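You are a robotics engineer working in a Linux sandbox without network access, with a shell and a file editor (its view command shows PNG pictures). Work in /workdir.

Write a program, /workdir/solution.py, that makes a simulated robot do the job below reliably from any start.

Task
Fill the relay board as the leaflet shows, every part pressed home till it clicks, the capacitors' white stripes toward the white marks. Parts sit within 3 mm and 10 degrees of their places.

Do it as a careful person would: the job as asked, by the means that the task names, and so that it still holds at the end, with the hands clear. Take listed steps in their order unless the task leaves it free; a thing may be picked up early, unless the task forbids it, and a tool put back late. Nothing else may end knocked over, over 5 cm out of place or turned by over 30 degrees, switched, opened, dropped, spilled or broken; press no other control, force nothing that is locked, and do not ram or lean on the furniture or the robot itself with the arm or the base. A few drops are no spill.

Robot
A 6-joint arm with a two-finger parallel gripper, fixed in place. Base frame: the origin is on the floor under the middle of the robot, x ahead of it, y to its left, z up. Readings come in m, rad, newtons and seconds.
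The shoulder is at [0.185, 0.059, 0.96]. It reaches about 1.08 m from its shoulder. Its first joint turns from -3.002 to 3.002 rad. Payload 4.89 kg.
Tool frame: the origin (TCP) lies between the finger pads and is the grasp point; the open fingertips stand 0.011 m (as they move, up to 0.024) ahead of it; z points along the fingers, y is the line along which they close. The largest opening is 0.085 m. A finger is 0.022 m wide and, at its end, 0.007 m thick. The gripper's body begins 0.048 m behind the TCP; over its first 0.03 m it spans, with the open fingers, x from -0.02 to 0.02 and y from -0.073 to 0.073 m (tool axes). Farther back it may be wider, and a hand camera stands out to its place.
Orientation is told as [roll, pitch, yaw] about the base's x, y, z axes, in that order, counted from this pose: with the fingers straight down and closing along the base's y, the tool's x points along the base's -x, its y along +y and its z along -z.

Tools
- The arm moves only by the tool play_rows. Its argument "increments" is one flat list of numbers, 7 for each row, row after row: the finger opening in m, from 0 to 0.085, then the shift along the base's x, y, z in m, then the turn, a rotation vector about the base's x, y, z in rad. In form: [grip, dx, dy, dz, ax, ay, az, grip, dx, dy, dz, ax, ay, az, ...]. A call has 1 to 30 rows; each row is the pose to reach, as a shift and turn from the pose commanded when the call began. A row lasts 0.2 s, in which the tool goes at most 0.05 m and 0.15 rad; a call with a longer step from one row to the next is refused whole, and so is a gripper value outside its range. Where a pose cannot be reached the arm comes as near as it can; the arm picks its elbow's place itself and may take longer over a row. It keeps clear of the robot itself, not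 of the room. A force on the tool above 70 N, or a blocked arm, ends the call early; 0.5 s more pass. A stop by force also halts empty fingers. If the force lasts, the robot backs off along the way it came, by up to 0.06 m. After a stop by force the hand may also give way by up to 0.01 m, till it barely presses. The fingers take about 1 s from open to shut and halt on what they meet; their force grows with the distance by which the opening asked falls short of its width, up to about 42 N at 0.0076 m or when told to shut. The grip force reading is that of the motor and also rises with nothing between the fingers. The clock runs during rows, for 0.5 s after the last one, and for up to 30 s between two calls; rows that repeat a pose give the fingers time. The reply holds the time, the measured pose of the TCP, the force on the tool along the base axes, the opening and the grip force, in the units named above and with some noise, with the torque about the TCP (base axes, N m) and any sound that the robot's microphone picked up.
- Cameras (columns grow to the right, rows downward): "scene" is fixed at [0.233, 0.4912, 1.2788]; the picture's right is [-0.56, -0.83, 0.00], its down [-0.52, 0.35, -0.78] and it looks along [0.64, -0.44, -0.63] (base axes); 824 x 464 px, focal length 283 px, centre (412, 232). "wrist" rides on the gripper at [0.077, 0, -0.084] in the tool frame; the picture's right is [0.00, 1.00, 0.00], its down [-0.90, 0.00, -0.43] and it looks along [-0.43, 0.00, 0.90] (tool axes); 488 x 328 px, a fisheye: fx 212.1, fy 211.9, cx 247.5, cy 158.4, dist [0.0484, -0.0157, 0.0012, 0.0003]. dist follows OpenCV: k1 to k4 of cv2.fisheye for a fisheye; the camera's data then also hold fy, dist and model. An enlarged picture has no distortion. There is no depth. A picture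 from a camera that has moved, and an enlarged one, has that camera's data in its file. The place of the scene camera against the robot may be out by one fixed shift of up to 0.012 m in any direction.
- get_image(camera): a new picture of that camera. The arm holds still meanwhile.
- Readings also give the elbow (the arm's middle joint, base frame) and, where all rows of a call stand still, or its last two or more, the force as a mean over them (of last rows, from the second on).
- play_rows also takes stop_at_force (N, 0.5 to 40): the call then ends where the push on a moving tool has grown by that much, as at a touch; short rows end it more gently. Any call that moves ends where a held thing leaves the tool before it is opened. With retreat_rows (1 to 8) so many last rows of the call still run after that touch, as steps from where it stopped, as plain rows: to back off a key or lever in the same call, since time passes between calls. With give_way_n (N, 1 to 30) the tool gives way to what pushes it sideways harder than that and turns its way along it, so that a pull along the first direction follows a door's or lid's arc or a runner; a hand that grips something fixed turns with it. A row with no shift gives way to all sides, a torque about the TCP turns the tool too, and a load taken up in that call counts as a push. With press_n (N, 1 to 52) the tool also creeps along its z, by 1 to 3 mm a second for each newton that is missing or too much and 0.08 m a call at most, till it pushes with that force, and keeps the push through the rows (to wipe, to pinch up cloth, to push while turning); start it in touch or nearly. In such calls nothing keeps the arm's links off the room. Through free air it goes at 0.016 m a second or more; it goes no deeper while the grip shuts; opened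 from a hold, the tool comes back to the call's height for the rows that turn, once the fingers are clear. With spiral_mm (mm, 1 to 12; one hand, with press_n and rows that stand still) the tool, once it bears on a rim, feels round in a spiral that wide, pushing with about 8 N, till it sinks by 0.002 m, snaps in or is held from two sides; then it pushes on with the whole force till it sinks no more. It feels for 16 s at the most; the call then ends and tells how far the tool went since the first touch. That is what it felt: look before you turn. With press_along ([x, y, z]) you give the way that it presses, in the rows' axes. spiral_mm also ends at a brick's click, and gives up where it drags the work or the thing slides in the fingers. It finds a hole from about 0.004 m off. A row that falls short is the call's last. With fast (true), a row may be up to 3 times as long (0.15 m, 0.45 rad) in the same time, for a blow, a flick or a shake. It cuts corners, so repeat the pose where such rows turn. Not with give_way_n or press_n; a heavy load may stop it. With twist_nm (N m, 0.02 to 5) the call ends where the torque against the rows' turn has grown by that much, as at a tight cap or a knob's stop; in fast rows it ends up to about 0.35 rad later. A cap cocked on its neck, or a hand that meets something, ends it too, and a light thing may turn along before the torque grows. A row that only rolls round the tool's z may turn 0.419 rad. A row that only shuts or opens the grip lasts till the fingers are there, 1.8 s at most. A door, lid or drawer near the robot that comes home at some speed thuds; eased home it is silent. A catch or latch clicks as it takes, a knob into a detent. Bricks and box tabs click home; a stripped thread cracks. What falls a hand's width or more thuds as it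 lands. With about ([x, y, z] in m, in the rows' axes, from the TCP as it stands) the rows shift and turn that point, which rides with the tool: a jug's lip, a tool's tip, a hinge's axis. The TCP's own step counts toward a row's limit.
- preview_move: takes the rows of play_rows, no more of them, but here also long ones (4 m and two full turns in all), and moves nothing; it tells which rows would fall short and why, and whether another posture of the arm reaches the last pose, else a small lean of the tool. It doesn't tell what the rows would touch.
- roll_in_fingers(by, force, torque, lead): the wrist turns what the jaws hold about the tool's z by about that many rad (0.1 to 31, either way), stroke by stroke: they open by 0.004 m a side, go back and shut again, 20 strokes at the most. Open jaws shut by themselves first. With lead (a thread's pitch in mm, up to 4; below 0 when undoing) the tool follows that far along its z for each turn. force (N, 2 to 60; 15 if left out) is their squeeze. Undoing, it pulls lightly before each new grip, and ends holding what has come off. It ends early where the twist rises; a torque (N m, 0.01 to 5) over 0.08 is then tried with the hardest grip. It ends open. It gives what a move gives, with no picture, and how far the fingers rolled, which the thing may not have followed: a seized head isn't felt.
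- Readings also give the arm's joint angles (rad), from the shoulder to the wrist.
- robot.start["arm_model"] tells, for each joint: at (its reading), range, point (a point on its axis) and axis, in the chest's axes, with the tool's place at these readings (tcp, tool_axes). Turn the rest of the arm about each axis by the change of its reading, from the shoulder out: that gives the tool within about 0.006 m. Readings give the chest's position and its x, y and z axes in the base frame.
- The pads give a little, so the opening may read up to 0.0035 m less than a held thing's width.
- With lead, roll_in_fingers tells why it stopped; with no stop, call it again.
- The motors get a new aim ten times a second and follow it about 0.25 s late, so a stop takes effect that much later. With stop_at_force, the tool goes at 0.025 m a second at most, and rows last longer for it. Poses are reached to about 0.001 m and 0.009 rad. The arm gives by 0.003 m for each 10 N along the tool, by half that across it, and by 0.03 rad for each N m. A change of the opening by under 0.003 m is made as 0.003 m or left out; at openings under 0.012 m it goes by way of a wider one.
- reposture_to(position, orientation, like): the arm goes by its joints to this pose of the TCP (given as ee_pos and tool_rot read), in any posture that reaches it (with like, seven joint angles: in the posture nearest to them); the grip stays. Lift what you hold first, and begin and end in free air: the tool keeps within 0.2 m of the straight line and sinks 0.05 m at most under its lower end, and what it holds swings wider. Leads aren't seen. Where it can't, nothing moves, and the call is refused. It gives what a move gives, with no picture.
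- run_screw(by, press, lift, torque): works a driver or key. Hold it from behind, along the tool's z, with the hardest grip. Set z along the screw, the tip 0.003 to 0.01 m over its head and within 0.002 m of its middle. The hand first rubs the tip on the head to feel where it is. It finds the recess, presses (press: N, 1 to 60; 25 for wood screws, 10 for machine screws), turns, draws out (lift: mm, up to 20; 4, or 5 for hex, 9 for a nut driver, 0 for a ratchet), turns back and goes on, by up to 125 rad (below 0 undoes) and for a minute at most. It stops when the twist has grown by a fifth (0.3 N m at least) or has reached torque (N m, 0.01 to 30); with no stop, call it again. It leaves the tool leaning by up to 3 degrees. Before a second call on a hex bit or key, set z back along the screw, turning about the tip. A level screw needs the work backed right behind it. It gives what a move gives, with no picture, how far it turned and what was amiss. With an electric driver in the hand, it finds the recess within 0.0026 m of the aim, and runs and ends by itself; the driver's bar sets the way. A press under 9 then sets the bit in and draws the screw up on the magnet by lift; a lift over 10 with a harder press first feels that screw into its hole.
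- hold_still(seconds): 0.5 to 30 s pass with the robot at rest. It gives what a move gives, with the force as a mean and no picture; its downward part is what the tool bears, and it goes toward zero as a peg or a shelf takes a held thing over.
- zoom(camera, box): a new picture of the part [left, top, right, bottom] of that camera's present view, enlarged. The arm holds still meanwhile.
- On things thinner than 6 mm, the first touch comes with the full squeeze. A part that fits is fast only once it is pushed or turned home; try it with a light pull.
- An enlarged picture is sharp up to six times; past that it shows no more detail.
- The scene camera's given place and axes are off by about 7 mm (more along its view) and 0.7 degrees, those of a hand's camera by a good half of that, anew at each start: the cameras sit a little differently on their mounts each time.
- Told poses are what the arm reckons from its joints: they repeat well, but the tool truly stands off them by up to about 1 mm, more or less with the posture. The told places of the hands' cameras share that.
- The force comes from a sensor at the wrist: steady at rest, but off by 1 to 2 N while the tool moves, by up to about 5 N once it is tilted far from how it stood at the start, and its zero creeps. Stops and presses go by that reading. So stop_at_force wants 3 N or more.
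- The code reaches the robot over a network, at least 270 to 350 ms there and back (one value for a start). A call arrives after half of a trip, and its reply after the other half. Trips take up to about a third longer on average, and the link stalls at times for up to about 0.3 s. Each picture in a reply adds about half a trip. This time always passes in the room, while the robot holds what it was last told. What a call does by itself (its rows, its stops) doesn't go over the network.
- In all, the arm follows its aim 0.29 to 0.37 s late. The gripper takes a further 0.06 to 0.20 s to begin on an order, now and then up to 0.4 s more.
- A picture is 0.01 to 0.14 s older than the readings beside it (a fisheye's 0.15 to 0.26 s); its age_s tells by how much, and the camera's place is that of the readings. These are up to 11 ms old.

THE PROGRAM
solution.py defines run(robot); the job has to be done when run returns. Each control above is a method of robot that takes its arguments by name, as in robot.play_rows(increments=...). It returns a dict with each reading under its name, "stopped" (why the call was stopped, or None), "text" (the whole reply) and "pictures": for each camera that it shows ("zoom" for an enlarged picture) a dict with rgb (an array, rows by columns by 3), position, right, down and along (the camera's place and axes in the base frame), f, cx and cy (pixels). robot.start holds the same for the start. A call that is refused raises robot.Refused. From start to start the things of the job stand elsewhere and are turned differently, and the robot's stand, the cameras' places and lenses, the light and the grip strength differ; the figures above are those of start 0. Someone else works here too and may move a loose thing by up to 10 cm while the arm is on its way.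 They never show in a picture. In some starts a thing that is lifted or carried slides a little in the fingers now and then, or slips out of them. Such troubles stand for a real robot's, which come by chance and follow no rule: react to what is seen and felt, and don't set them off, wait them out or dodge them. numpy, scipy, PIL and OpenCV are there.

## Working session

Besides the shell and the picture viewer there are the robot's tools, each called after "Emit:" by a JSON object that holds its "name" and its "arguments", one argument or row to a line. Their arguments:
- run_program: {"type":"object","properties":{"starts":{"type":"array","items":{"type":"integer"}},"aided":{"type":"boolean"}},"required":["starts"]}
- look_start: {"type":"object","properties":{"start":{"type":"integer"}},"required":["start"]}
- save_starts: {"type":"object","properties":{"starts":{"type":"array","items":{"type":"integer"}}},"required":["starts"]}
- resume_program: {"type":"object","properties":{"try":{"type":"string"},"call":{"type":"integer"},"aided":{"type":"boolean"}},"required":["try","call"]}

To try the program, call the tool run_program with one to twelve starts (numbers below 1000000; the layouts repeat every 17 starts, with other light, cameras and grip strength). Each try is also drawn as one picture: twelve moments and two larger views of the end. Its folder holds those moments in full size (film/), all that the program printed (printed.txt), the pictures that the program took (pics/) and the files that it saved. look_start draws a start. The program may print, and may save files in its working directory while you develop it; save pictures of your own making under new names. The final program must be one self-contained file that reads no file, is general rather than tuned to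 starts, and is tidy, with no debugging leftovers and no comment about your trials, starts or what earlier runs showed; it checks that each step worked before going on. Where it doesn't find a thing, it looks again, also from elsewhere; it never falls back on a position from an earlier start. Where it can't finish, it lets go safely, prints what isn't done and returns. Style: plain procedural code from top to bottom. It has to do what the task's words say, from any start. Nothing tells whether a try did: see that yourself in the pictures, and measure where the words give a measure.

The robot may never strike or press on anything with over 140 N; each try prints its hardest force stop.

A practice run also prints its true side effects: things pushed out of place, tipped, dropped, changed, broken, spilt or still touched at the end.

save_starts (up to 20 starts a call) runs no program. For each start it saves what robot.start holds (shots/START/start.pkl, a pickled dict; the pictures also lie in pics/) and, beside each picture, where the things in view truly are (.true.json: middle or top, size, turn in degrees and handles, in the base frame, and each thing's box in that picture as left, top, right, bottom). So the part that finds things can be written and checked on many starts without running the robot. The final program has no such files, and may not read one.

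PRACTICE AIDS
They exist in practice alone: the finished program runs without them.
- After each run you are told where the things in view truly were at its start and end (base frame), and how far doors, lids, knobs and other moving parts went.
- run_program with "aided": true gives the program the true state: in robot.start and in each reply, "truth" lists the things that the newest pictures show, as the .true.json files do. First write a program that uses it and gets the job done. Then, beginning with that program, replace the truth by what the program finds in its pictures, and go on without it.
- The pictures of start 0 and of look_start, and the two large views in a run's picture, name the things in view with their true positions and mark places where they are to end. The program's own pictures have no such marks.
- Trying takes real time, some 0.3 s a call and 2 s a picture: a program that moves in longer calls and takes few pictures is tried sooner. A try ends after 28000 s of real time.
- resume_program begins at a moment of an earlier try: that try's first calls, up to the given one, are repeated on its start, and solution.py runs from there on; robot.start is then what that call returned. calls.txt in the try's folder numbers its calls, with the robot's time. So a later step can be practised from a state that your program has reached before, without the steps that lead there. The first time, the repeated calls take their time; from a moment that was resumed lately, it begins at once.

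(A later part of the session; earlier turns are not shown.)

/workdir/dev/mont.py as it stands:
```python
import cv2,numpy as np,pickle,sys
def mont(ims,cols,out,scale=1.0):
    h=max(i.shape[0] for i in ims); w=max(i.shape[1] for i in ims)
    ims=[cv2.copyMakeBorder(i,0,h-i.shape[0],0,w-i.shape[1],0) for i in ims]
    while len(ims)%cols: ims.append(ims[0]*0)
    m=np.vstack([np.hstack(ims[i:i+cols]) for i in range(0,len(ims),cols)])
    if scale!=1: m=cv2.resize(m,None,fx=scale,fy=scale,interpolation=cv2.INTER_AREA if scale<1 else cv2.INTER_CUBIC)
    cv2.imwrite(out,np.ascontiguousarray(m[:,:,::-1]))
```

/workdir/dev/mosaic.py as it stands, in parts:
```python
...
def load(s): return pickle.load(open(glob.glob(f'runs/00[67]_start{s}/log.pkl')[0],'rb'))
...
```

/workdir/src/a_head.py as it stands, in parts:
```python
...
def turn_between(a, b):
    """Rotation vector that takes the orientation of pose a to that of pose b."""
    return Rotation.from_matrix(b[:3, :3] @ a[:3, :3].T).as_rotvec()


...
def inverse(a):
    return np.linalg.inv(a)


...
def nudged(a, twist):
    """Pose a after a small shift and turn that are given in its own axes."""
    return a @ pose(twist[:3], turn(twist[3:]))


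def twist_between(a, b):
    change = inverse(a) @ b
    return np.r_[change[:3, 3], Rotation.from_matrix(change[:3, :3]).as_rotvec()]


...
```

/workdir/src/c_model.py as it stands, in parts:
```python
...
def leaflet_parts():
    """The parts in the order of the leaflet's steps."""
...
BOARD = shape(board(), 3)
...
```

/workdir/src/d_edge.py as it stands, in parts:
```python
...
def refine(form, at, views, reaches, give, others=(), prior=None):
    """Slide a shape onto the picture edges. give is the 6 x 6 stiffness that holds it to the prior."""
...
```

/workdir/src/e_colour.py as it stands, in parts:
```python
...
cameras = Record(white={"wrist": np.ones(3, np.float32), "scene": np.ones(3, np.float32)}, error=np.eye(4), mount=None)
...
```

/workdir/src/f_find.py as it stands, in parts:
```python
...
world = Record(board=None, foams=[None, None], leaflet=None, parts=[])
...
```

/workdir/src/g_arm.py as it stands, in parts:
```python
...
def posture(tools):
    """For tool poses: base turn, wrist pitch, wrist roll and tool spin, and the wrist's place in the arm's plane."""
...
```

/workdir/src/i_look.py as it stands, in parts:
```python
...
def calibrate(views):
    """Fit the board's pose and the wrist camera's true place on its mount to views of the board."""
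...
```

Emit:
{"name": "run_program", "arguments": {
  "starts": [8,9,10,11,12,13,14,15,16],
  "aided": true
}}

```text
start 8: the program ran to its end; ended at 81 s after 33 calls; force stops 0; side effects: none; picture: runs/010_start8/film.png
truly, at the start (base frame, m): orange relay middle [0.639, 0.341, 0.751], turned -138.0 degrees; blue relay middle [0.586, 0.322, 0.751], turned 76.0 degrees; blue relay middle [0.594, 0.184, 0.751], turned 133.0 degrees; orange relay middle [0.755, 0.363, 0.751], turned 159.0 degrees; cream timer module middle [0.594, -0.299, 0.748], turned -155.0 degrees; yellow fuse middle [0.615, 0.117, 0.744], turned -172.0 degrees; green fuse middle [0.753, 0.085, 0.75], turned 90.0 degrees; red fuse middle [0.616, 0.261, 0.744], turned -95.0 degrees; blue fuse middle [0.807, 0.128, 0.744], turned 129.0 degrees; clear fuse cover middle [0.859, 0.202, 0.758], turned -33.0 degrees; purple capacitor middle [0.744, -0.53, 0.752], turned 2.0 degrees; purple capacitor middle [0.837, -0.284, 0.752], turned -21.0 degrees; two-way terminal plug middle [0.814, -0.352, 0.747], turned 16.0 degrees; three-way terminal plug middle [0.828, -0.218, 0.747], turned 6.0 degrees; four-way terminal plug middle [0.631, -0.386, 0.747], turned -44.0 degrees; gold heat sink middle [0.849, -0.049, 0.751], turned -165.0 degrees
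truly, at the end (base frame, m): orange relay middle [0.639, 0.341, 0.751], turned -138.0 degrees; blue relay middle [0.586, 0.322, 0.751], turned 76.0 degrees; blue relay middle [0.594, 0.184, 0.751], turned 133.0 degrees; orange relay middle [0.755, 0.363, 0.751], turned 159.0 degrees; cream timer module middle [0.594, -0.299, 0.748], turned -155.0 degrees; yellow fuse middle [0.615, 0.117, 0.744], turned -172.0 degrees; green fuse middle [0.753, 0.085, 0.75], turned 90.0 degrees; red fuse middle [0.616, 0.261, 0.744], turned -95.0 degrees; blue fuse middle [0.807, 0.128, 0.744], turned 129.0 degrees; clear fuse cover middle [0.859, 0.202, 0.758], turned -33.0 degrees; purple capacitor middle [0.744, -0.53, 0.752], turned 2.0 degrees; purple capacitor middle [0.837, -0.284, 0.752], turned -21.0 degrees; three-way terminal plug middle [0.828, -0.218, 0.747], turned 6.0 degrees; four-way terminal plug middle [0.631, -0.386, 0.747], turned -44.0 degrees; gold heat sink middle [0.849, -0.049, 0.751], turned -165.0 degrees; small red knob middle [0.56, -0.449, 0.749], turned -7.0 degrees
scan 10 52.367804765701294 [ 0.28 -0.16 -0.05  0.    0.    0.  ] [-0.22  0.35 -0.11  0.    0.    0.  ]
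[699.64 -69.42 740.26] [ 4.8  -0.59 -5.2  -4.28  0.68 -1.12]
[-0.18  0.05 -0.04  0.78 -1.73  1.63] [-0.68  0.7   0.13  1.29 -1.97  1.21]
[ 0.11  0.36  0.03 -3.72 -2.7   2.93] [ 0.22  0.71 -0.07 -3.96 -2.96  2.46]
[-0.22 -0.07 -0.33  2.85 -1.84  2.7 ] [-0.55 -0.29 -0.25  2.49 -1.18  2.79]
[-0.07 -0.27 -0.12  0.96 -2.63  3.53] [-0.32 -0.58 -0.28 -0.14 -1.68  3.71]
[ 0.3  -0.04  0.07  0.3   0.97 -0.11] [ 0.57 -0.37  0.29 -1.69  1.34 -0.62]
[ 0.22 -0.26 -0.31  5.34  2.73  1.89] [ 0.12 -0.63 -0.26  2.94  2.62  1.62]
6 [699.76 -68.87 740.27] [ 4.73  1.07 -4.6  -0.44  2.92 -2.43]
91.92372918128967

start 9: the program ran to its end; ended at 82 s after 33 calls; force stops 0; side effects: none; picture: runs/010_start9/film.png
truly, at the start (base frame, m): orange relay middle [0.715, 0.254, 0.751], turned 165.0 degrees; blue relay middle [0.629, 0.456, 0.751], turned 85.0 degrees; blue relay middle [0.823, 0.37, 0.751], turned -25.0 degrees; orange relay middle [0.847, 0.095, 0.751], turned -171.0 degrees; cream timer module middle [0.887, -0.343, 0.748], turned 30.0 degrees; yellow fuse middle [0.553, 0.414, 0.744], turned 104.0 degrees; green fuse middle [0.589, 0.236, 0.749], turned 180.0 degrees; red fuse middle [0.577, 0.49, 0.744], turned -111.0 degrees; blue fuse middle [0.835, 0.259, 0.744], turned -84.0 degrees; clear fuse cover middle [0.921, 0.452, 0.758], turned 156.0 degrees; purple capacitor middle [0.874, 0.024, 0.752], turned 168.0 degrees; purple capacitor middle [0.59, -0.154, 0.752], turned 3.0 degrees; two-way terminal plug middle [0.713, -0.08, 0.751], turned 88.0 degrees; three-way terminal plug middle [0.608, -0.282, 0.747], turned -10.0 degrees; four-way terminal plug middle [0.637, -0.367, 0.747], turned -46.0 degrees; gold heat sink middle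 [0.891, -0.202, 0.751], turned -159.0 degrees
truly, at the end (base frame, m): orange relay middle [0.715, 0.254, 0.751], turned 165.0 degrees; blue relay middle [0.629, 0.456, 0.751], turned 85.0 degrees; blue relay middle [0.823, 0.37, 0.751], turned -25.0 degrees; orange relay middle [0.847, 0.095, 0.751], turned -171.0 degrees; cream timer module middle [0.887, -0.343, 0.748], turned 30.0 degrees; yellow fuse middle [0.553, 0.414, 0.744], turned 104.0 degrees; green fuse middle [0.589, 0.236, 0.749], turned 180.0 degrees; red fuse middle [0.577, 0.49, 0.744], turned -111.0 degrees; blue fuse middle [0.835, 0.259, 0.744], turned -84.0 degrees; clear fuse cover middle [0.921, 0.452, 0.758], turned 156.0 degrees; purple capacitor middle [0.874, 0.024, 0.752], turned 168.0 degrees; purple capacitor middle [0.59, -0.154, 0.752], turned 3.0 degrees; two-way terminal plug middle [0.713, -0.08, 0.751], turned 88.0 degrees; three-way terminal plug middle [0.608, -0.282, 0.747], turned -10.0 degrees; four-way terminal plug middle [0.637, -0.367, 0.747], turned -46.0 degrees; small red knob middle [0.821, -0.151, 0.749], turned -33.0 degrees
scan 10 55.69659495353699 [ 0.06 -0.18  0.54 -0.    0.   -0.  ] [-0.15 -0.32  0.28 -0.    0.   -0.  ]
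[700.09  82.38 740.73] [-2.55  2.58  5.    5.57 -1.06 -9.07]
[-0.35 -0.55 -0.52  1.78 -1.73  1.63] [-0.42 -1.23 -0.18  2.84 -3.15  1.83]
[-0.48 -0.02  0.22  0.51 -1.05  3.02] [-0.21 -1.21 -0.26  2.69 -2.28  2.99]
[ 0.2   0.3   0.59  3.83  2.57 -1.9 ] [ 1.54 -0.41  0.77  4.29  5.64 -1.92]
[ 0.14  0.05  0.03  3.89 -5.93  2.17] [ 1.35 -0.41  0.64  2.79 -2.82  2.63]
[ 0.16  0.03  0.64  5.    1.31 -0.  ] [ 0.53 -0.19  0.48  4.39  0.33 -0.3 ]
[ 0.13 -0.27 -0.13  0.32  4.02 -0.91] [ 0.76 -0.26  0.16 -0.26  4.01 -1.2 ]
6 [699.98  82.25 739.98] [-3.05  1.61  4.71  4.28  1.57 -3.44]
101.59141278266907

start 10: the program ran to its end; ended at 85 s after 33 calls; force stops 0; side effects: none; picture: runs/010_start10/film.png
truly, at the start (base frame, m): orange relay middle [0.524, 0.446, 0.751], turned 157.0 degrees; blue relay middle [0.479, 0.39, 0.751], turned 148.0 degrees; blue relay middle [0.713, 0.472, 0.751], turned 168.0 degrees; orange relay middle [0.563, 0.511, 0.751], turned -141.0 degrees; cream timer module middle [0.76, -0.365, 0.748], turned 116.0 degrees; yellow fuse middle [0.723, 0.244, 0.747], turned 0.0 degrees; green fuse middle [0.664, 0.242, 0.748], turned 90.0 degrees; red fuse middle [0.48, 0.312, 0.744], turned 50.0 degrees; blue fuse middle [0.878, 0.343, 0.744], turned 156.0 degrees; clear fuse cover middle [0.752, 0.371, 0.758], turned 177.0 degrees; purple capacitor middle [0.526, -0.165, 0.752], turned -177.0 degrees; purple capacitor middle [0.498, -0.138, 0.752], turned 77.0 degrees; two-way terminal plug middle [0.739, -0.047, 0.747], turned 172.0 degrees; three-way terminal plug middle [0.79, -0.208, 0.747], turned -22.0 degrees; four-way terminal plug middle [0.759, -0.274, 0.747], turned -73.0 degrees; gold heat sink middle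 [0.502, -0.312, 0.751], turned -37.0 degrees
truly, at the end (base frame, m): orange relay middle [0.524, 0.446, 0.751], turned 157.0 degrees; blue relay middle [0.479, 0.39, 0.751], turned 148.0 degrees; blue relay middle [0.713, 0.472, 0.751], turned 168.0 degrees; orange relay middle [0.563, 0.511, 0.751], turned -141.0 degrees; cream timer module middle [0.76, -0.365, 0.748], turned 116.0 degrees; yellow fuse middle [0.723, 0.244, 0.747], turned 0.0 degrees; green fuse middle [0.664, 0.242, 0.748], turned 90.0 degrees; red fuse middle [0.48, 0.312, 0.744], turned 50.0 degrees; blue fuse middle [0.878, 0.343, 0.744], turned 156.0 degrees; clear fuse cover middle [0.752, 0.371, 0.758], turned 177.0 degrees; purple capacitor middle [0.526, -0.165, 0.752], turned -177.0 degrees; purple capacitor middle [0.498, -0.138, 0.752], turned 77.0 degrees; two-way terminal plug middle [0.739, -0.047, 0.747], turned 172.0 degrees; gold heat sink middle [0.502, -0.312, 0.751], turned -37.0 degrees; small red knob middle [0.477, -0.174, 0.749], turned 25.0 degrees; leaflet middle [0.873, 0.056, 0.873], turned -92.0 degrees
scan 10 56.169824838638306 [ 0.25  0.23  0.48 -0.   -0.    0.  ] [-0.    0.04  0.07  0.   -0.    0.  ]
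[599.35  78.76 740.04] [-0.58 -5.19 -0.87  1.75 -2.34 -0.44]
[-0.5   0.1  -0.05 -0.85  0.16  2.76] [-0.47  1.   -0.05 -0.25  1.64  1.97]
[ 0.06  0.07  0.02  3.83 -1.24  1.54] [ 0.27  1.13  0.88  4.07 -0.49  0.46]
[ 0.2   0.17 -0.08 -2.72 -0.08  2.32] [-1.24  0.96 -0.14 -3.95  0.98  1.45]
[-0.25 -0.41 -0.24 -0.46  0.02 -1.88] [-1.09  0.03 -0.94 -0.38  0.27 -3.06]
[-0.08  0.47  0.32  1.12  1.31  3.53] [-0.1   0.28  0.56  2.66  1.9   2.08]
[ 0.48  0.39 -0.23  0.92 -3.44 -1.55] [ 0.2   0.36 -0.63  1.28 -3.39 -1.  ]
6 [599.7   79.42 739.94] [ 0.24 -4.53 -0.42  2.47 -2.48 -1.38]
104.01129031181335

start 11: the program ran to its end; ended at 83 s after 33 calls; force stops 0; side effects: none; picture: runs/010_start11/film.png
truly, at the start (base frame, m): orange relay middle [0.756, 0.407, 0.751], turned -87.0 degrees; blue relay middle [0.801, 0.371, 0.751], turned 2.0 degrees; blue relay middle [0.598, 0.501, 0.751], turned -24.0 degrees; orange relay middle [0.787, 0.27, 0.751], turned -98.0 degrees; cream timer module middle [0.622, -0.369, 0.748], turned 60.0 degrees; yellow fuse middle [0.504, 0.431, 0.744], turned 169.0 degrees; green fuse middle [0.535, 0.288, 0.744], turned -15.0 degrees; red fuse middle [0.52, 0.375, 0.744], turned -25.0 degrees; blue fuse middle [0.802, 0.125, 0.744], turned 12.0 degrees; clear fuse cover middle [0.905, 0.388, 0.758], turned 78.0 degrees; purple capacitor middle [0.817, 0.077, 0.752], turned -152.0 degrees; purple capacitor middle [0.806, -0.192, 0.752], turned -72.0 degrees; two-way terminal plug middle [0.538, -0.137, 0.747], turned 8.0 degrees; three-way terminal plug middle [0.87, -0.181, 0.747], turned 153.0 degrees; four-way terminal plug middle [0.532, -0.321, 0.747], turned 59.0 degrees; gold heat sink middle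 [0.79, -0.129, 0.751], turned 71.0 degrees
truly, at the end (base frame, m): orange relay middle [0.756, 0.407, 0.751], turned -87.0 degrees; blue relay middle [0.801, 0.371, 0.751], turned 2.0 degrees; blue relay middle [0.598, 0.501, 0.751], turned -24.0 degrees; orange relay middle [0.787, 0.27, 0.751], turned -98.0 degrees; cream timer module middle [0.622, -0.369, 0.748], turned 60.0 degrees; yellow fuse middle [0.504, 0.431, 0.744], turned 169.0 degrees; green fuse middle [0.535, 0.288, 0.744], turned -15.0 degrees; red fuse middle [0.52, 0.375, 0.744], turned -25.0 degrees; blue fuse middle [0.802, 0.125, 0.744], turned 12.0 degrees; clear fuse cover middle [0.905, 0.388, 0.758], turned 78.0 degrees; purple capacitor middle [0.817, 0.077, 0.752], turned -152.0 degrees; purple capacitor middle [0.806, -0.192, 0.752], turned -72.0 degrees; two-way terminal plug middle [0.538, -0.137, 0.747], turned 8.0 degrees; three-way terminal plug middle [0.87, -0.181, 0.747], turned 153.0 degrees; four-way terminal plug middle [0.532, -0.321, 0.747], turned 59.0 degrees; gold heat sink middle [0.79, -0.129, 0.751], turned 71.0 degrees
scan 10 50.778061866760254 [ 0.8   0.38  0.35 -0.    0.   -0.  ] [ 0.67  0.01  0.08 -0.   -0.   -0.  ]
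[651.05  79.82 739.91] [ 2.49  2.48  2.86  1.82  4.28 -4.69]
[-0.47  0.45 -0.19 -0.05  2.71 -2.6 ] [ 0.06  0.5  -0.55  1.44  1.53 -3.36]
[-0.92  0.37 -0.33 -1.5   3.91  2.4 ] [0.13 0.1  0.06 0.5  2.62 3.19]
[ 0.32 -0.32 -0.01 -1.28  5.43  1.08] [ 0.3   0.61  0.09 -1.09  5.4   1.97]
[-0.17 -0.06 -0.15  0.98 -1.88  1.98] [-0.11  0.9  -0.17  1.34 -1.18  1.09]
[ 0.37  0.09  0.59 -0.6  -3.69 -2.66] [ 0.57 -0.12  0.24  0.86 -3.64 -3.41]
[-0.07  0.05  0.1   1.32  4.92 -0.48] [ 0.06  0.15 -0.37  0.61  4.69 -1.03]
6 [650.58  79.35 740.11] [ 2.28  1.95  2.23  1.14  4.71 -6.  ]
86.54133605957031

start 12: the program ran to its end; ended at 83 s after 34 calls; force stops 0; side effects: none; picture: runs/010_start12/film.png
truly, at the start (base frame, m): orange relay middle [0.753, 0.472, 0.751], turned 145.0 degrees; blue relay middle [0.6, 0.301, 0.751], turned 60.0 degrees; blue relay middle [0.899, 0.096, 0.751], turned 66.0 degrees; orange relay middle [0.822, 0.456, 0.751], turned -106.0 degrees; cream timer module middle [0.792, -0.397, 0.748], turned 68.0 degrees; yellow fuse middle [0.651, 0.385, 0.744], turned -141.0 degrees; green fuse middle [0.857, 0.265, 0.744], turned 78.0 degrees; red fuse middle [0.593, 0.267, 0.744], turned 81.0 degrees; blue fuse middle [0.901, 0.156, 0.744], turned -80.0 degrees; clear fuse cover middle [0.929, 0.32, 0.758], turned -67.0 degrees; purple capacitor middle [0.621, 0.076, 0.753], turned -164.0 degrees; purple capacitor middle [0.957, -0.353, 0.752], turned 1.0 degrees; two-way terminal plug middle [0.877, -0.123, 0.747], turned -53.0 degrees; three-way terminal plug middle [0.878, -0.399, 0.747], turned 96.0 degrees; four-way terminal plug middle [0.666, -0.168, 0.747], turned 176.0 degrees; gold heat sink middle [0.894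, -0.208, 0.751], turned -179.0 degrees
truly, at the end (base frame, m): orange relay middle [0.753, 0.472, 0.751], turned 145.0 degrees; blue relay middle [0.6, 0.301, 0.751], turned 60.0 degrees; blue relay middle [0.899, 0.096, 0.751], turned 66.0 degrees; orange relay middle [0.822, 0.456, 0.751], turned -106.0 degrees; cream timer module middle [0.792, -0.397, 0.748], turned 68.0 degrees; yellow fuse middle [0.651, 0.385, 0.744], turned -141.0 degrees; green fuse middle [0.857, 0.265, 0.744], turned 78.0 degrees; red fuse middle [0.593, 0.267, 0.744], turned 81.0 degrees; blue fuse middle [0.901, 0.156, 0.744], turned -80.0 degrees; clear fuse cover middle [0.929, 0.32, 0.758], turned -67.0 degrees; purple capacitor middle [0.621, 0.076, 0.753], turned -164.0 degrees; purple capacitor middle [0.957, -0.353, 0.752], turned 1.0 degrees; two-way terminal plug middle [0.877, -0.123, 0.747], turned -53.0 degrees; three-way terminal plug middle [0.878, -0.399, 0.747], turned 96.0 degrees; four-way terminal plug middle [0.666, -0.168, 0.747], turned 176.0 degrees; gold heat sink middle [0.894, -0.208, 0.751], turned -179.0 degrees
scan 10 55.50022077560425 [-0.12 -0.6   0.3  -0.   -0.    0.01] [ 0.46 -0.69  0.23 -0.    0.    0.01]
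[750.09  29.87 739.45] [ 1.99 -2.03  1.96 -1.39  4.38 -0.5 ]
[ 0.12 -0.21  0.2  -2.49  0.06  3.68] [ 0.49 -0.06  0.16 -3.28  0.41  2.75]
[-0.24 -0.17  0.55  2.47 -4.55 -2.36] [ 0.09 -0.48  0.97  1.77 -4.71 -1.73]
[ 0.1  -0.24 -0.09 -1.82 -3.99  1.03] [-0.13  0.51  0.55 -0.65 -2.7   2.04]
[ 0.18  0.13 -0.45 -0.12 -4.22  3.19] [-0.07  0.6  -0.25  0.66 -2.9   2.64]
[-0.14  0.08  0.09 -3.02  0.23 -0.66] [-0.01  0.21  0.02 -1.73  0.57 -1.32]
[-0.69 -0.01  0.06  0.38  3.25  0.68] [-0.62  0.12 -0.12  1.4   3.17 -0.09]
6 [750.01  29.86 740.01] [ 2.33 -2.23  1.32 -2.54  3.77 -0.24]
94.28576683998108

start 13: the program ran to its end; ended at 80 s after 33 calls; force stops 0; side effects: none; picture: runs/010_start13/film.png
truly, at the start (base frame, m): orange relay middle [0.719, 0.248, 0.754], turned 90.0 degrees; blue relay middle [0.746, 0.447, 0.751], turned 39.0 degrees; blue relay middle [0.632, 0.5, 0.751], turned 26.0 degrees; orange relay middle [0.769, 0.153, 0.755], turned 0.0 degrees; cream timer module middle [0.531, -0.237, 0.748], turned 110.0 degrees; yellow fuse middle [0.595, 0.235, 0.75], turned 90.0 degrees; green fuse middle [0.501, 0.279, 0.744], turned -104.0 degrees; red fuse middle [0.862, 0.361, 0.744], turned -164.0 degrees; blue fuse middle [0.528, 0.213, 0.745], turned -179.0 degrees; clear fuse cover middle [0.772, 0.338, 0.758], turned 93.0 degrees; purple capacitor middle [0.779, 0.053, 0.752], turned 94.0 degrees; purple capacitor middle [0.874, -0.223, 0.752], turned -121.0 degrees; two-way terminal plug middle [0.808, -0.15, 0.747], turned -179.0 degrees; three-way terminal plug middle [0.659, -0.335, 0.747], turned -14.0 degrees; four-way terminal plug middle [0.574, -0.275, 0.747], turned 116.0 degrees; gold heat sink middle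 [0.798, -0.07, 0.751], turned 174.0 degrees
truly, at the end (base frame, m): orange relay middle [0.719, 0.248, 0.754], turned 90.0 degrees; blue relay middle [0.746, 0.447, 0.751], turned 39.0 degrees; blue relay middle [0.632, 0.5, 0.751], turned 26.0 degrees; orange relay middle [0.769, 0.153, 0.755], turned 0.0 degrees; cream timer module middle [0.531, -0.237, 0.748], turned 110.0 degrees; yellow fuse middle [0.595, 0.235, 0.75], turned 90.0 degrees; green fuse middle [0.501, 0.279, 0.744], turned -104.0 degrees; red fuse middle [0.862, 0.361, 0.744], turned -164.0 degrees; blue fuse middle [0.528, 0.213, 0.745], turned -179.0 degrees; clear fuse cover middle [0.772, 0.338, 0.758], turned 93.0 degrees; purple capacitor middle [0.779, 0.053, 0.752], turned 94.0 degrees; purple capacitor middle [0.874, -0.223, 0.752], turned -121.0 degrees; two-way terminal plug middle [0.808, -0.15, 0.747], turned -179.0 degrees; three-way terminal plug middle [0.659, -0.335, 0.747], turned -14.0 degrees; four-way terminal plug middle [0.574, -0.275, 0.747], turned 116.0 degrees; gold heat sink middle [0.798, -0.07, 0.751], turned 174.0 degrees
scan 10 50.628626585006714 [-0.24  0.24 -0.27 -0.    0.    0.  ] [-0.27  0.55 -0.4  -0.    0.   -0.  ]
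[649.71  79.99 740.03] [-0.94 -0.46 -1.55  6.8   0.32 -3.25]
[-0.1  -0.47 -0.01  3.94 -1.28 -2.99] [-0.47  0.44 -0.24  3.18 -0.08 -3.75]
[ 0.24 -0.2   0.24 -2.17 -1.24  1.53] [ 0.1   0.34  0.4  -0.75 -1.56  1.76]
[ 0.34  0.21 -0.12  1.5  -2.4  -1.49] [-0.72  0.17 -0.41  1.35  0.22 -0.64]
[0.03 0.09 0.22 2.   1.58 1.76] [-0.53 -0.34 -0.16  0.73  2.58  1.34]
[ 0.01  0.22  0.38 -2.94  1.31  1.77] [ 0.12 -0.05  0.63 -3.1   0.72  0.39]
[-0.03 -0.21 -0.09  0.78 -1.91 -4.75] [-0.   -0.53  0.1   1.17 -1.46 -5.36]
6 [649.33  79.46 740.11] [-1.49 -1.41 -2.27  4.32  0.73 -1.8 ]
90.39347553253174

start 14: the program ran to its end; ended at 88 s after 34 calls; force stops 0; side effects: none; picture: runs/010_start14/film.png
truly, at the start (base frame, m): orange relay middle [0.899, 0.221, 0.751], turned -109.0 degrees; blue relay middle [0.833, 0.248, 0.754], turned 90.0 degrees; blue relay middle [0.683, 0.282, 0.751], turned 123.0 degrees; orange relay middle [0.631, 0.179, 0.754], turned -180.0 degrees; cream timer module middle [0.85, -0.082, 0.753], turned 4.0 degrees; yellow fuse middle [0.621, 0.363, 0.744], turned 63.0 degrees; green fuse middle [0.718, 0.524, 0.744], turned -19.0 degrees; red fuse middle [0.593, 0.281, 0.744], turned 24.0 degrees; blue fuse middle [0.633, 0.117, 0.748], turned 180.0 degrees; clear fuse cover middle [0.917, 0.354, 0.758], turned -163.0 degrees; purple capacitor middle [0.64, -0.131, 0.752], turned -21.0 degrees; purple capacitor middle [0.949, -0.256, 0.752], turned -40.0 degrees; two-way terminal plug middle [0.638, -0.261, 0.747], turned -115.0 degrees; three-way terminal plug middle [0.763, -0.361, 0.747], turned 66.0 degrees; four-way terminal plug middle [0.89, -0.219, 0.747], turned -105.0 degrees; gold heat sink middle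 [0.665, -0.382, 0.751], turned -92.0 degrees
truly, at the end (base frame, m): orange relay middle [0.899, 0.221, 0.751], turned -109.0 degrees; blue relay middle [0.833, 0.248, 0.754], turned 90.0 degrees; blue relay middle [0.683, 0.282, 0.751], turned 123.0 degrees; orange relay middle [0.631, 0.179, 0.754], turned -180.0 degrees; cream timer module middle [0.85, -0.082, 0.753], turned 4.0 degrees; yellow fuse middle [0.621, 0.363, 0.744], turned 63.0 degrees; green fuse middle [0.718, 0.524, 0.744], turned -19.0 degrees; red fuse middle [0.593, 0.281, 0.744], turned 24.0 degrees; blue fuse middle [0.633, 0.117, 0.748], turned 180.0 degrees; clear fuse cover middle [0.917, 0.354, 0.758], turned -163.0 degrees; purple capacitor middle [0.64, -0.131, 0.752], turned -21.0 degrees; purple capacitor middle [0.949, -0.256, 0.752], turned -40.0 degrees; two-way terminal plug middle [0.638, -0.261, 0.747], turned -115.0 degrees; three-way terminal plug middle [0.763, -0.361, 0.747], turned 66.0 degrees; four-way terminal plug middle [0.89, -0.219, 0.747], turned -105.0 degrees; gold heat sink middle [0.665, -0.382, 0.751], turned -92.0 degrees
scan 10 62.137917280197144 [-0.    0.11 -0.2  -0.    0.   -0.  ] [ 0.74  0.08 -0.47 -0.    0.   -0.  ]
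[750.1   79.33 739.69] [-2.17 -0.06  0.36  7.82 -5.24 -0.13]
[ 0.15 -0.1  -0.19 -0.22  0.26  1.83] [ 0.86  0.62 -0.86 -1.29 -0.14  2.1 ]
[ 0.26 -0.45 -0.04 -1.19  1.46 -1.07] [ 1.25  0.07  0.58 -2.92  2.06 -0.86]
[ 0.06 -0.11  0.25 -1.72 -1.77  1.25] [-0.07  1.61  0.2  -1.51 -2.99  1.23]
[-0.34  0.17 -0.16 -1.59 -0.84 -2.4 ] [-0.65  1.44 -0.45 -0.91 -1.74 -2.91]
[ 0.66 -0.06  0.13 -0.01  1.22  3.81] [ 0.24  0.04 -0.37 -0.34  0.56  5.39]
[ 0.09  0.31 -0.07 -0.69 -0.49 -3.08] [ 0.08  0.76 -0.67 -0.88 -1.36 -2.12]
6 [750.16  79.37 740.17] [-1.48  0.03  0.11  7.33 -6.65  0.27]
102.90851926803589

start 15: the program ran to its end; ended at 81 s after 33 calls; force stops 0; side effects: none; picture: runs/010_start15/film.png
truly, at the start (base frame, m): orange relay middle [0.783, 0.201, 0.751], turned 40.0 degrees; blue relay middle [0.551, 0.264, 0.751], turned -60.0 degrees; blue relay middle [0.745, 0.27, 0.751], turned 97.0 degrees; orange relay middle [0.672, 0.518, 0.751], turned 2.0 degrees; cream timer module middle [0.78, -0.137, 0.748], turned 162.0 degrees; yellow fuse middle [0.876, 0.335, 0.744], turned -12.0 degrees; green fuse middle [0.909, 0.412, 0.744], turned 18.0 degrees; red fuse middle [0.761, 0.532, 0.744], turned -96.0 degrees; blue fuse middle [0.569, 0.529, 0.744], turned 151.0 degrees; clear fuse cover middle [0.791, 0.357, 0.758], turned 83.0 degrees; purple capacitor middle [0.828, -0.345, 0.752], turned 147.0 degrees; purple capacitor middle [0.586, -0.347, 0.752], turned 117.0 degrees; two-way terminal plug middle [0.821, -0.238, 0.747], turned 0.0 degrees; three-way terminal plug middle [0.785, -0.35, 0.747], turned -15.0 degrees; four-way terminal plug middle [0.763, -0.184, 0.747], turned -152.0 degrees; gold heat sink middle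 [0.503, -0.316, 0.751], turned -61.0 degrees
truly, at the end (base frame, m): orange relay middle [0.783, 0.201, 0.751], turned 40.0 degrees; blue relay middle [0.551, 0.264, 0.751], turned -60.0 degrees; blue relay middle [0.745, 0.27, 0.751], turned 97.0 degrees; orange relay middle [0.672, 0.518, 0.751], turned 2.0 degrees; cream timer module middle [0.78, -0.137, 0.748], turned 162.0 degrees; yellow fuse middle [0.876, 0.335, 0.744], turned -12.0 degrees; green fuse middle [0.909, 0.412, 0.744], turned 18.0 degrees; red fuse middle [0.761, 0.532, 0.744], turned -96.0 degrees; blue fuse middle [0.569, 0.529, 0.744], turned 151.0 degrees; clear fuse cover middle [0.791, 0.357, 0.758], turned 83.0 degrees; purple capacitor middle [0.586, -0.347, 0.752], turned 117.0 degrees; three-way terminal plug middle [0.785, -0.35, 0.747], turned -15.0 degrees; four-way terminal plug middle [0.763, -0.184, 0.747], turned -152.0 degrees; gold heat sink middle [0.503, -0.316, 0.751], turned -61.0 degrees; small red knob middle [0.519, -0.202, 0.749], turned 117.0 degrees; leaflet middle [0.934, 0.08, 0.873], turned -90.0 degrees
scan 10 51.52415370941162 [-0.1  -0.02 -0.19  0.    0.    0.  ] [-0.23 -0.03 -0.16  0.    0.    0.  ]
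[649.34  79.58 739.58] [-0.85 -0.23  1.13 -9.91  9.7  -3.68]
[-0.18  0.05 -0.11  1.05 -1.55 -0.22] [-1.11  0.42 -0.   -0.22 -1.02  0.1 ]
[-0.07  0.37 -0.1   1.81 -3.5  -0.46] [-0.23  0.39  0.04  0.2  -2.74 -0.71]
[-0.05 -0.02  0.02  0.61 -1.03 -1.8 ] [-0.95 -0.62 -0.43  0.27 -1.75 -3.6 ]
[ 0.04 -0.43 -0.06 -1.02 -0.08  2.86] [-0.37 -1.21 -0.46 -0.97 -0.61  2.31]
[-0.17  0.25 -0.23  1.41  0.31 -2.65] [-0.24 -0.04  0.57  0.83 -0.15 -3.7 ]
[ 0.45  0.01  0.02 -0.48 -2.79  1.7 ] [ 0.62 -0.67  0.03 -0.49 -2.3   0.36]
6 [649.42  79.61 740.07] [ 0.08  0.75  1.19 -7.39  8.31 -5.05]
92.31105256080627

start 16: the program ran to its end; ended at 86 s after 33 calls; force stops 0; side effects: none; picture: runs/010_start16/film.png
truly, at the start (base frame, m): orange relay middle [0.852, 0.248, 0.751], turned -155.0 degrees; blue relay middle [0.798, 0.013, 0.751], turned -3.0 degrees; blue relay middle [0.795, 0.289, 0.751], turned 126.0 degrees; orange relay middle [0.787, 0.127, 0.751], turned -31.0 degrees; cream timer module middle [0.68, -0.505, 0.748], turned -156.0 degrees; yellow fuse middle [0.483, 0.344, 0.744], turned 69.0 degrees; green fuse middle [0.675, 0.103, 0.747], turned 90.0 degrees; red fuse middle [0.553, 0.175, 0.744], turned -54.0 degrees; blue fuse middle [0.534, -0.133, 0.748], turned -180.0 degrees; clear fuse cover middle [0.711, 0.388, 0.758], turned -4.0 degrees; purple capacitor middle [0.569, -0.516, 0.752], turned 151.0 degrees; purple capacitor middle [0.661, -0.454, 0.752], turned -22.0 degrees; two-way terminal plug middle [0.543, -0.445, 0.747], turned 119.0 degrees; three-way terminal plug middle [0.807, -0.098, 0.747], turned 160.0 degrees; four-way terminal plug middle [0.806, -0.231, 0.747], turned -61.0 degrees; gold heat sink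 middle [0.531, -0.368, 0.751], turned 13.0 degrees
truly, at the end (base frame, m): orange relay middle [0.852, 0.248, 0.751], turned -155.0 degrees; blue relay middle [0.798, 0.013, 0.751], turned -3.0 degrees; blue relay middle [0.795, 0.289, 0.751], turned 126.0 degrees; orange relay middle [0.787, 0.127, 0.751], turned -31.0 degrees; cream timer module middle [0.68, -0.505, 0.748], turned -156.0 degrees; yellow fuse middle [0.483, 0.344, 0.744], turned 69.0 degrees; green fuse middle [0.675, 0.103, 0.747], turned 90.0 degrees; red fuse middle [0.553, 0.175, 0.744], turned -54.0 degrees; blue fuse middle [0.534, -0.133, 0.748], turned -180.0 degrees; clear fuse cover middle [0.711, 0.388, 0.758], turned -4.0 degrees; purple capacitor middle [0.569, -0.516, 0.752], turned 151.0 degrees; purple capacitor middle [0.661, -0.454, 0.752], turned -22.0 degrees; two-way terminal plug middle [0.543, -0.445, 0.747], turned 119.0 degrees; three-way terminal plug middle [0.807, -0.098, 0.747], turned 160.0 degrees; four-way terminal plug middle [0.806, -0.231, 0.747], turned -61.0 degrees; gold heat sink middle [0.531, -0.368, 0.751], turned 13.0 degrees
scan 10 58.06225323677063 [ 0.34  0.19  0.14 -0.01  0.   -0.  ] [-0.66 -0.12 -0.06 -0.   -0.    0.  ]
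[649.29 -68.17 740.82] [-2.08  2.74 -2.86 -0.56 -6.21  7.04]
[ 0.24  0.49  0.13  1.05  0.44 -0.02] [-0.9  -0.48 -0.01  1.88 -4.36  0.02]
[-0.07  0.23 -0.14  2.08  0.67  3.45] [-0.33 -0.34 -1.07  1.27 -2.13  3.1 ]
[-0.21 -0.34  0.03 -1.84  3.93 -2.71] [ 0.32 -2.35 -0.35  2.01  2.67 -1.95]
[ 0.11 -0.32 -0.15 -1.02 -3.67  1.1 ] [ 1.16 -1.89  0.14  1.02 -3.03  3.72]
[-0.04  0.32  0.5   1.84  3.07  0.53] [ 0.71  0.01  0.19  1.35  2.99 -1.29]
[-0.2   0.27  0.18  0.5   1.32 -0.26] [ 0.83 -0.63  0.66  1.1   1.51  0.35]
6 [649.51 -68.43 741.15] [-2.51  3.19 -2.81  1.1  -4.53  7.54]
104.68535923957825
```

```bash
cd /workdir
cat >> dev/lib.py <<'E'
def unslim(d,err):
    v=Record(**d); v.smooth=cv2.GaussianBlur(v.rgb.astype(np.float32),(0,0),0.8); v.camera=v.told@err; v.maps={}; return v
def rundir(s): return f'/workdir/runs/{"009" if s<8 else "010"}_start{s}'
def survey(s):
    L=pickle.load(open(rundir(s)+'/log.pkl','rb')); cameras.white=L['white']; cameras.error=L['error']; cameras.mount=L['mount']
    world.board=L['board']; world.leaflet=L['leaflet']; world.foams=[None,None]; world.parts=leaflet_parts()
    return [unslim(d,L['error']) for d in L['V']],[unslim(d,L['error']) for d in L['C']]
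E
cat > dev/t9.py <<'E'
from lib import *
import re
for s in (0,2,5,9,14,16):
    V,C=survey(s)
    rows=[np.array(re.findall(r'-?\d+\.?\d*',l),float) for l in open(rundir(s)+'/printed.txt') if l.startswith('[') and l.count('[')==2]
    rows=[r for r in rows if len(r)==12]
    k=np.array([1,1,1,1e-3,1e-3,1e-3]); print('start',s)
    b0,e0=world.board,cameras.error
    for mode in (0,1):
        world.board,cameras.error=b0,e0
        if mode:
            for v,r in zip(C,rows):
                aim=v.tool@inverse(nudged(np.eye(4),r[6:]*k)); t=nudged(aim,r[:6]*k); old=v.told; v.told=t@cameras.mount
                print('   base diff',old[:3,3]-v.told[:3,3],turn_between(v.told,old)*1e3, posture(t)[0])
        calibrate(C); out=[]
        for v in C:
            v.camera=v.told@cameras.error
            at=refine(BOARD,world.board,[v],(2,1,0.7,0.5),np.diag([0.02]*3+[1e8]*3)); out.append(twist_between(world.board,at)[:3])
        print(mode,np.array(out).ravel(), np.sqrt((np.array(out)**2).mean(0)))
E
python dev/t9.py
```

```text
start 0
0 [-0.15 -0.26 -0.1   0.07  0.06 -0.09 -0.16  0.19  0.26  0.02 -0.06 -0.03  0.06  0.05 -0.24  0.08 -0.13 -0.08] [0.1  0.15 0.16]Traceback (most recent call last):
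  File "/workdir/dev/t9.py", line 14, in <module>
    print('   base diff',old[:3,3]-v.told[:3,3],turn_between(v.told,old)*1e3, posture(t)[0])
                                                                              ~~~~~~~^^^
  File "/workdir/src/g_arm.py", line 21, in posture
    wrist = tools[..., :3, 3] - 242 * tools[..., :3, 2] - arm.shoulder
            ~~~~~~~~~~~~~~~~~~~~~~~~~~~~~~~~~~~~~~~~~~~~^~~~~~~~~~~~~~
TypeError: unsupported operand type(s) for -: 'float' and 'NoneType'
```

```bash
cd /workdir && echo 'arm.shoulder=np.array([60,0,960.])' >> dev/lib.py && python dev/t9.py
```

```text
start 0
0 [-0.15 -0.26 -0.1   0.07  0.06 -0.09 -0.16  0.19  0.26  0.02 -0.06 -0.03  0.06  0.05 -0.24  0.08 -0.13 -0.08] [0.1  0.15 0.16]
   base diff [-0.86 -0.83 -0.08] [-1.64  1.36  1.81] [-0.45  0.2   0.34  1.88]
   base diff [-0.76 -1.2  -0.04] [-1.7   0.3  -0.49] [ 0.34  0.32 -0.67  0.94]
   base diff [ 1.46 -0.75  0.5 ] [ 0.2  -1.67  0.49] [-0.1  -0.57 -0.05 -1.85]
   base diff [ 1.12 -0.55  0.37] [-0.55 -1.37  0.91] [-0.78 -0.06  0.69 -1.03]
   base diff [-0.39  0.2   0.13] [ 0.15 -0.6  -0.69] [-0.13  0.48 -0.06  0.11]
   base diff [0.81 0.14 0.51] [-0.35  0.05  0.22] [-0.45  0.42  0.55 -0.45]
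1 [-0.07  0.12 -0.05 -0.08 -0.04 -0.01 -0.05 -0.06  0.14  0.08 -0.07  0.18  0.15 -0.13 -0.15  0.    0.1  -0.01] [0.08 0.09 0.11]
start 2
0 [-0.08  0.07 -0.02  0.3  -0.14 -0.04 -0.03 -0.17 -0.29  0.04  0.08 -0.02  0.01  0.05  0.04 -0.    0.34  0.13] [0.13 0.17 0.13]
   base diff [0.97 0.21 0.14] [-2.55  0.9  -0.22] [-0.51  0.22  0.32  1.95]
   base diff [ 0.96 -0.    0.66] [ 0.09  2.23 -2.27] [ 0.15  0.23 -0.68  0.79]
   base diff [0.2  1.63 0.04] [-2.2  -1.24 -0.2 ] [-0.27 -0.62  0.02 -2.06]
   base diff [-0.1   1.3   0.31] [-1.03 -1.02 -1.97] [-0.79 -0.05  0.69 -1.01]
   base diff [-0.59  0.31  0.32] [ 1.9  -0.96 -0.9 ] [-0.31  0.46 -0.02 -0.42]
   base diff [-0.39  0.67  0.23] [ 0.64 -1.37 -1.64] [-0.51  0.46  0.52 -0.39]
1 [ 0.   -0.16  0.06  0.44  0.02 -0.13 -0.01  0.1  -0.67 -0.16 -0.03  0.14  0.19  0.27  0.19  0.08  0.09  0.18] [0.21 0.14 0.31]
start 5
0 [-0.31 -0.04 -0.34 -0.28  0.1   0.29  0.11 -0.12  0.46  0.01 -0.04 -0.16 -0.04  0.07  0.02 -0.11 -0.12 -0.06] [0.18 0.09 0.27]
   base diff [-1.3  -0.05  0.46] [-1.25  1.74 -0.51] [-0.32  0.15  0.35  1.75]
   base diff [-1.31 -0.09 -0.17] [-2.47  2.76 -0.96] [ 0.35  0.33 -0.66  0.92]
   base diff [-0.15 -1.88  0.66] [-2.97 -2.24  0.24] [ 0.02 -0.56 -0.12 -1.96]
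   base diff [ 0.73 -1.21  0.69] [-0.98 -0.99 -0.46] [-0.55 -0.18  0.63 -0.93]
   base diff [ 0.47 -0.35 -0.28] [-1.1  -0.96  0.61] [-0.14  0.46  0.06 -0.57]
   base diff [ 0.8  -0.38  0.41] [ 0.34 -0.62 -1.99] [-0.3   0.36  0.55 -0.27]
1 [-0.18 -0.22 -0.2   0.02  0.33 -0.17  0.01  0.18 -0.    0.16  0.05  0.06 -0.18  0.07  0.17 -0.07 -0.6  -0.16] [0.13 0.3  0.15]
start 9
0 [ 0.02 -1.13  0.02 -0.51  0.23  0.45 -0.02  0.1  -0.1   0.32  0.35 -0.24 -0.08 -0.12 -0.01 -0.13 -0.87 -0.15] [0.25 0.61 0.22]
   base diff [ 0.54  0.04 -0.49] [ 1.21 -1.1  -0.7 ] [-0.34  0.16  0.35  1.77]
   base diff [ 0.94 -0.17  0.63] [ 0.84 -1.75  1.58] [ 0.38  0.35 -0.65  0.88]
   base diff [-0.16  1.25 -0.19] [ 2.52 -0.67  1.68] [ 0.03 -0.56 -0.12 -1.97]
   base diff [-0.52  1.   -0.2 ] [ 3.17 -0.7   0.73] [-0.59 -0.14  0.63 -0.88]
   base diff [-0.36 -0.29  0.29] [ 0.68 -0.98 -0.02] [-0.06  0.49 -0.03  0.05]
   base diff [-0.55  0.42  0.04] [ 0.47 -0.44 -0.04] [-0.31  0.37  0.55 -0.24]
1 [ 0.04 -0.2  -0.02 -0.74  0.4   0.78  0.1   0.13 -0.15  0.52  0.44 -0.63 -0.09 -0.01  0.05 -0.24 -0.86 -0.14] [0.38 0.44 0.42]
start 14
0 [-0.08 -0.1   0.01  0.    0.04 -0.01 -0.15  0.27 -0.02  0.09 -0.07  0.01  0.17  0.1  -0.01 -0.01 -0.12 -0.01] [0.11 0.14 0.01]
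   base diff [-0.75 -0.83  0.38] [0.57 1.02 0.11] [-0.32  0.16  0.36  1.75]
   base diff [-0.56 -1.01  0.16] [-0.3   1.21 -1.36] [ 0.35  0.34 -0.66  0.92]
   base diff [ 1.35 -0.65  0.88] [-0.87  0.64 -0.61] [ 0.03 -0.56 -0.12 -1.96]
   base diff [ 1.09 -0.27  0.71] [-1.16  0.37  0.22] [-0.55 -0.18  0.63 -0.94]
   base diff [ 0.55 -0.13  0.22] [-0.87 -0.54 -1.41] [-0.14  0.46  0.05 -0.57]
   base diff [0.35 0.05 0.65] [-0.54 -0.1  -1.19] [-0.29  0.36  0.55 -0.26]
1 [-0.01 -0.08 -0.1  -0.13  0.11  0.04  0.02  0.    0.02  0.21 -0.01  0.18 -0.04 -0.11 -0.03 -0.05 -0.06  0.03] [0.11 0.08 0.09]
start 16
0 [ 0.13 -0.07  0.13  0.11  0.05 -0.13  0.11  0.37 -0.9  -0.02  0.24 -0.07  0.05  0.05  0.37 -0.05  0.07 -0.05] [0.09 0.19 0.41]
   base diff [ 1.    0.63 -0.03] [ 4.58 -1.45 -0.78] [-0.58  0.24  0.3   2.02]
   base diff [0.65 0.2  0.7 ] [ 2.85 -0.45  0.53] [ 0.18  0.26 -0.68  0.75]
   base diff [-0.71  1.56 -0.42] [ 1.98  3.61 -0.14] [-0.35 -0.63  0.07 -1.99]
   base diff [-0.86  1.31 -0.13] [ 1.97  2.65 -0.74] [-0.92  0.06  0.69 -0.84]
   base diff [-0.65 -0.22  0.66] [ 1.22 -0.35  1.4 ] [-0.3   0.48 -0.08 -0.08]
   base diff [-1.23  0.6   0.02] [-0.18  0.85 -0.08] [-0.58  0.49  0.49 -0.31]
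1 [ 0.04 -0.27  0.01 -0.19  0.29  0.19  0.01  0.24 -0.16  0.04  0.1  -0.12  0.09  0.13  0.19 -0.08 -0.18  0.07] [0.1  0.21 0.14]
```

```bash
cd /workdir && ls runs/009_start0 runs/008_start0; head -c 1500 runs/009_start0/calls.txt; python - <<'E'
import pickle,numpy as np
np.set_printoptions(precision=3,suppress=True,linewidth=170)
for s in range(6):
    L=pickle.load(open(f'runs/009_start{s}/log.pkl','rb')); print(L['mount'][:3].ravel())
st=pickle.load(open('shots/3/start.pkl','rb')); print({k:v for k,v in st.items() if k not in('pictures','text','arm_model')}); print({k:v for k,v in st['pictures']['wrist'].items() if k!='rgb'}); print(st['arm_model'])
L=pickle.load(open('runs/008_start0/log.pkl','rb')); print(type(L),len(L)); print({k:v for k,v in L[3].items() if k!='rgb'})
E
```

```text
runs/008_start0:
calls.txt
film
film.png
log.pkl
pics
printed.txt
solution.py

runs/009_start0:
calls.txt
film
film.png
log.pkl
pics
printed.txt
solution.py
1 5.8 s play_rows
2 6.0 s zoom
3 9.4 s play_rows
4 9.7 s zoom
5 13.9 s play_rows
6 14.2 s zoom
7 17.5 s play_rows
8 17.8 s zoom
9 22.0 s play_rows
10 22.3 s zoom
11 26.2 s play_rows
12 26.5 s zoom
13 29.8 s play_rows
14 30.1 s zoom
15 34.4 s play_rows
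16 34.7 s zoom
17 38.1 s play_rows
18 38.4 s zoom
19 42.4 s play_rows
20 42.6 s zoom
21 51.5 s play_rows
22 51.8 s zoom
23 56.4 s play_rows
24 56.7 s zoom
25 61.5 s play_rows
26 66.2 s play_rows
27 66.5 s zoom
28 70.1 s play_rows
29 70.5 s zoom
30 76.5 s play_rows
31 76.7 s zoom
32 81.1 s play_rows
33 81.4 s zoom
[  0.     -0.902  -0.431  76.6     1.      0.001  -0.001  -0.9     0.001  -0.431   0.902 -85.1  ]
[ -0.001  -0.903  -0.431  76.6     1.     -0.     -0.002  -0.7     0.001  -0.431   0.903 -85.   ]
[ -0.     -0.902  -0.431  76.471   1.      0.     -0.001   0.717   0.002  -0.431   0.902 -84.646]
[ -0.001  -0.903  -0.43   77.131   1.     -0.001  -0.     -0.369  -0.     -0.43    0.903 -84.454]
[ -0.002  -0.903  -0.429  76.8     1.     -0.002   0.      0.6    -0.001  -0.429   0.903 -84.9  ]
[ -0.     -0.903  -0.431  77.6     1.      0.001  -0.002  -1.069   0.002  -0.431   0.903 -84.598]
{'stopped': None, 't': 0.0, 'ee_pos': [0.4508, -0.428, 1.0637], 'tool_rot': [-0.002, -0.002, 0.0], 'wrist_force': [0.0, 0.0, 0.0], 'wrist_torque': [0.0, 0.0, 0.0], 'gripper_width': 0.0853, 'finger_force': 0.1, 'joint angles': [-1.065, 0.185, 0.0, 1.571, 1.758, 1.571, -1.065], 'elbow': [0.1039, -0.0649, 1.3779], 'chest position': [-0.0001, 0.0, 0.96], 'chest axes': [[1.0, 0.0, 0.0], [0.0, 1.0, 0.0], [0.0, 0.0, 1.0]]}
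{'position': array([ 0.373, -0.428,  1.148]), 'right': array([ 0.001,  1.   , -0.002]), 'down': array([0.902, 0.   , 0.432]), 'along': array([ 0.432, -0.002, -0.902]), 'f': 212.1, 'cx': 247.5, 'cy': 158.4, 'fy': 211.9, 'dist': array([ 0.048, -0.016,  0.001,  0.   ]), 'model': 'fisheye', 'age_s': 0.172}
{'at': [-1.0643, 0.185, 0.0, 1.57132, 1.7579, 1.57027, -1.0643], 'range': [[-2.96706, 2.96706], [-1.65806, 1.95477], [0.0, 0.0], [0.03491, 2.86234], [-1.15192, 4.76475], [-2.96706, 2.96706], [-3.05433, 3.05433]], 'point': [[0.06, 0.0, 0.0], [0.1807, 0.0669, 0.0], [0.1807, 0.0669, 0.0], [0.1041, -0.065, 0.4177], [0.291, -0.4019, 0.3454], [0.402, -0.3403, 0.3454], [0.4507, -0.4278, 0.2456]], 'axis': [[0.0, 0.0, 1.0], [0.8744, 0.4851, 0.0], [0.0, 0.0, 0.0], [0.8744, 0.4851, 0.0], [-0.8744, -0.4851, 0.0], [-0.4851, 0.8744, -0.0016], [0.0012, -0.0012, -1.0]], 'slides': [False, False, False, False, False, False, False], 'tcp': [0.4508, -0.428, 0.1035], 'tool_axes': [[-1.0, 0.0, -0.0012], [0.0, 1.0, -0.0012], [0.0012, -0.0012, -1.0]]}
<class 'list'> 15
{'position': array([0.233, 0.491, 1.279]), 'right': array([-0.563, -0.827,  0.   ]), 'down': array([-0.519,  0.353, -0.778]), 'along': array([ 0.643, -0.438, -0.628]), 'f': 2912.6, 'cx': 61.8, 'cy': 144.4, 'age_s': 0.026, 'tag': 'fuse_hover', 'ee_pos': [0.6506, 0.118, 0.813], 'tool_rot': [0.001, 0.778, 1.576], 'q': [0.248, 0.689, 0.0, 1.674, 2.128, 2.32, -1.234], 'grip': 0.0292, 'truth': [{'name': 'orange relay', 'centre': [0.572, 0.374, 0.751], 'size': [0.022, 0.028, 0.043], 'yaw': 124.0, 'tilt': 90, 'foot_top_z': [0.74, 0.762]}, {'name': 'blue relay', 'centre': [0.76, 0.286, 0.751], 'size': [0.022, 0.028, 0.043], 'yaw': 132.0, 'tilt': 90, 'foot_top_z': [0.74, 0.762]}, {'name': 'blue relay', 'centre': [0.714, 0.492, 0.751], 'size':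 [0.022, 0.028, 0.043], 'yaw': -43.0, 'tilt': 90, 'foot_top_z': [0.74, 0.762]}, {'name': 'orange relay', 'centre': [0.777, 0.162, 0.754], 'size': [0.022, 0.028, 0.043], 'yaw': 0.0, 'tilt': 85, 'foot_top_z': [0.739, 0.768]}, {'name': 'cream timer module', 'centre': [0.762, -0.366, 0.748], 'size': [0.05, 0.016, 0.046], 'yaw': -153.0, 'tilt': 90, 'foot_top_z': [0.74, 0.756]}, {'name': 'yellow fuse', 'centre': [0.621, 0.442, 0.744], 'size': [0.009, 0.029, 0.033], 'yaw': 110.0, 'tilt': 90, 'foot_top_z': [0.74, 0.749]}, {'name': 'green fuse', 'centre': [0.896, 0.286, 0.744], 'size': [0.009, 0.029, 0.033], 'yaw': 54.0, 'tilt': 90, 'foot_top_z': [0.74, 0.749]}, {'name': 'red fuse', 'centre': [0.65, 0.093, 0.79], 'size': [0.009, 0.029, 0.033], 'yaw': 90.0, 'tilt': 4, 'foot_top_z': [0.773, 0.807]}, {'name': 'blue fuse', 'centre': [0.798, 0.236, 0.744], 'size': [0.009, 0.029, 0.033], 'yaw': 46.0, 'tilt': 90, 'foot_top_z': [0.74, 0.749]}, {'name': 'clear fuse cover', 'centre': [0.531, 0.268, 0.758], 'size': [0.095, 0.041, 0.037], 'yaw': -98.0, 'tilt': 0, 'foot_top_z': [0.74, 0.777]}, {'name': 'purple capacitor', 'centre': [0.659, -0.402, 0.752], 'size': [0.025, 0.025, 0.046], 'yaw': -127.0, 'tilt': 90, 'foot_top_z': [0.74, 0.765]}, {'name': 'purple capacitor', 'centre': [0.788, -0.061, 0.752], 'size': [0.025, 0.025, 0.046], 'yaw': -105.0, 'tilt': 90, 'foot_top_z': [0.74, 0.765]}, {'name': 'two-way terminal plug', 'centre': [0.876, -0.22, 0.747], 'size': [0.017, 0.015, 0.027], 'yaw': 64.0, 'tilt': 90, 'foot_top_z': [0.74, 0.755]}, {'name': 'three-way terminal plug', 'centre': [0.531, -0.156, 0.747], 'size': [0.025, 0.015, 0.027], 'yaw': -3.0, 'tilt': 90, 'foot_top_z': [0.74, 0.755]}, {'name': 'four-way terminal plug', 'centre': [0.829, -0.279, 0.747], 'size': [0.032, 0.015, 0.027], 'yaw':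 -116.0, 'tilt': 90, 'foot_top_z': [0.74, 0.755]}, {'name': 'gold heat sink', 'centre': [0.797, -0.005, 0.751], 'size': [0.022, 0.025, 0.03], 'yaw': -4.0, 'tilt': 90, 'foot_top_z': [0.74, 0.762]}]}
```

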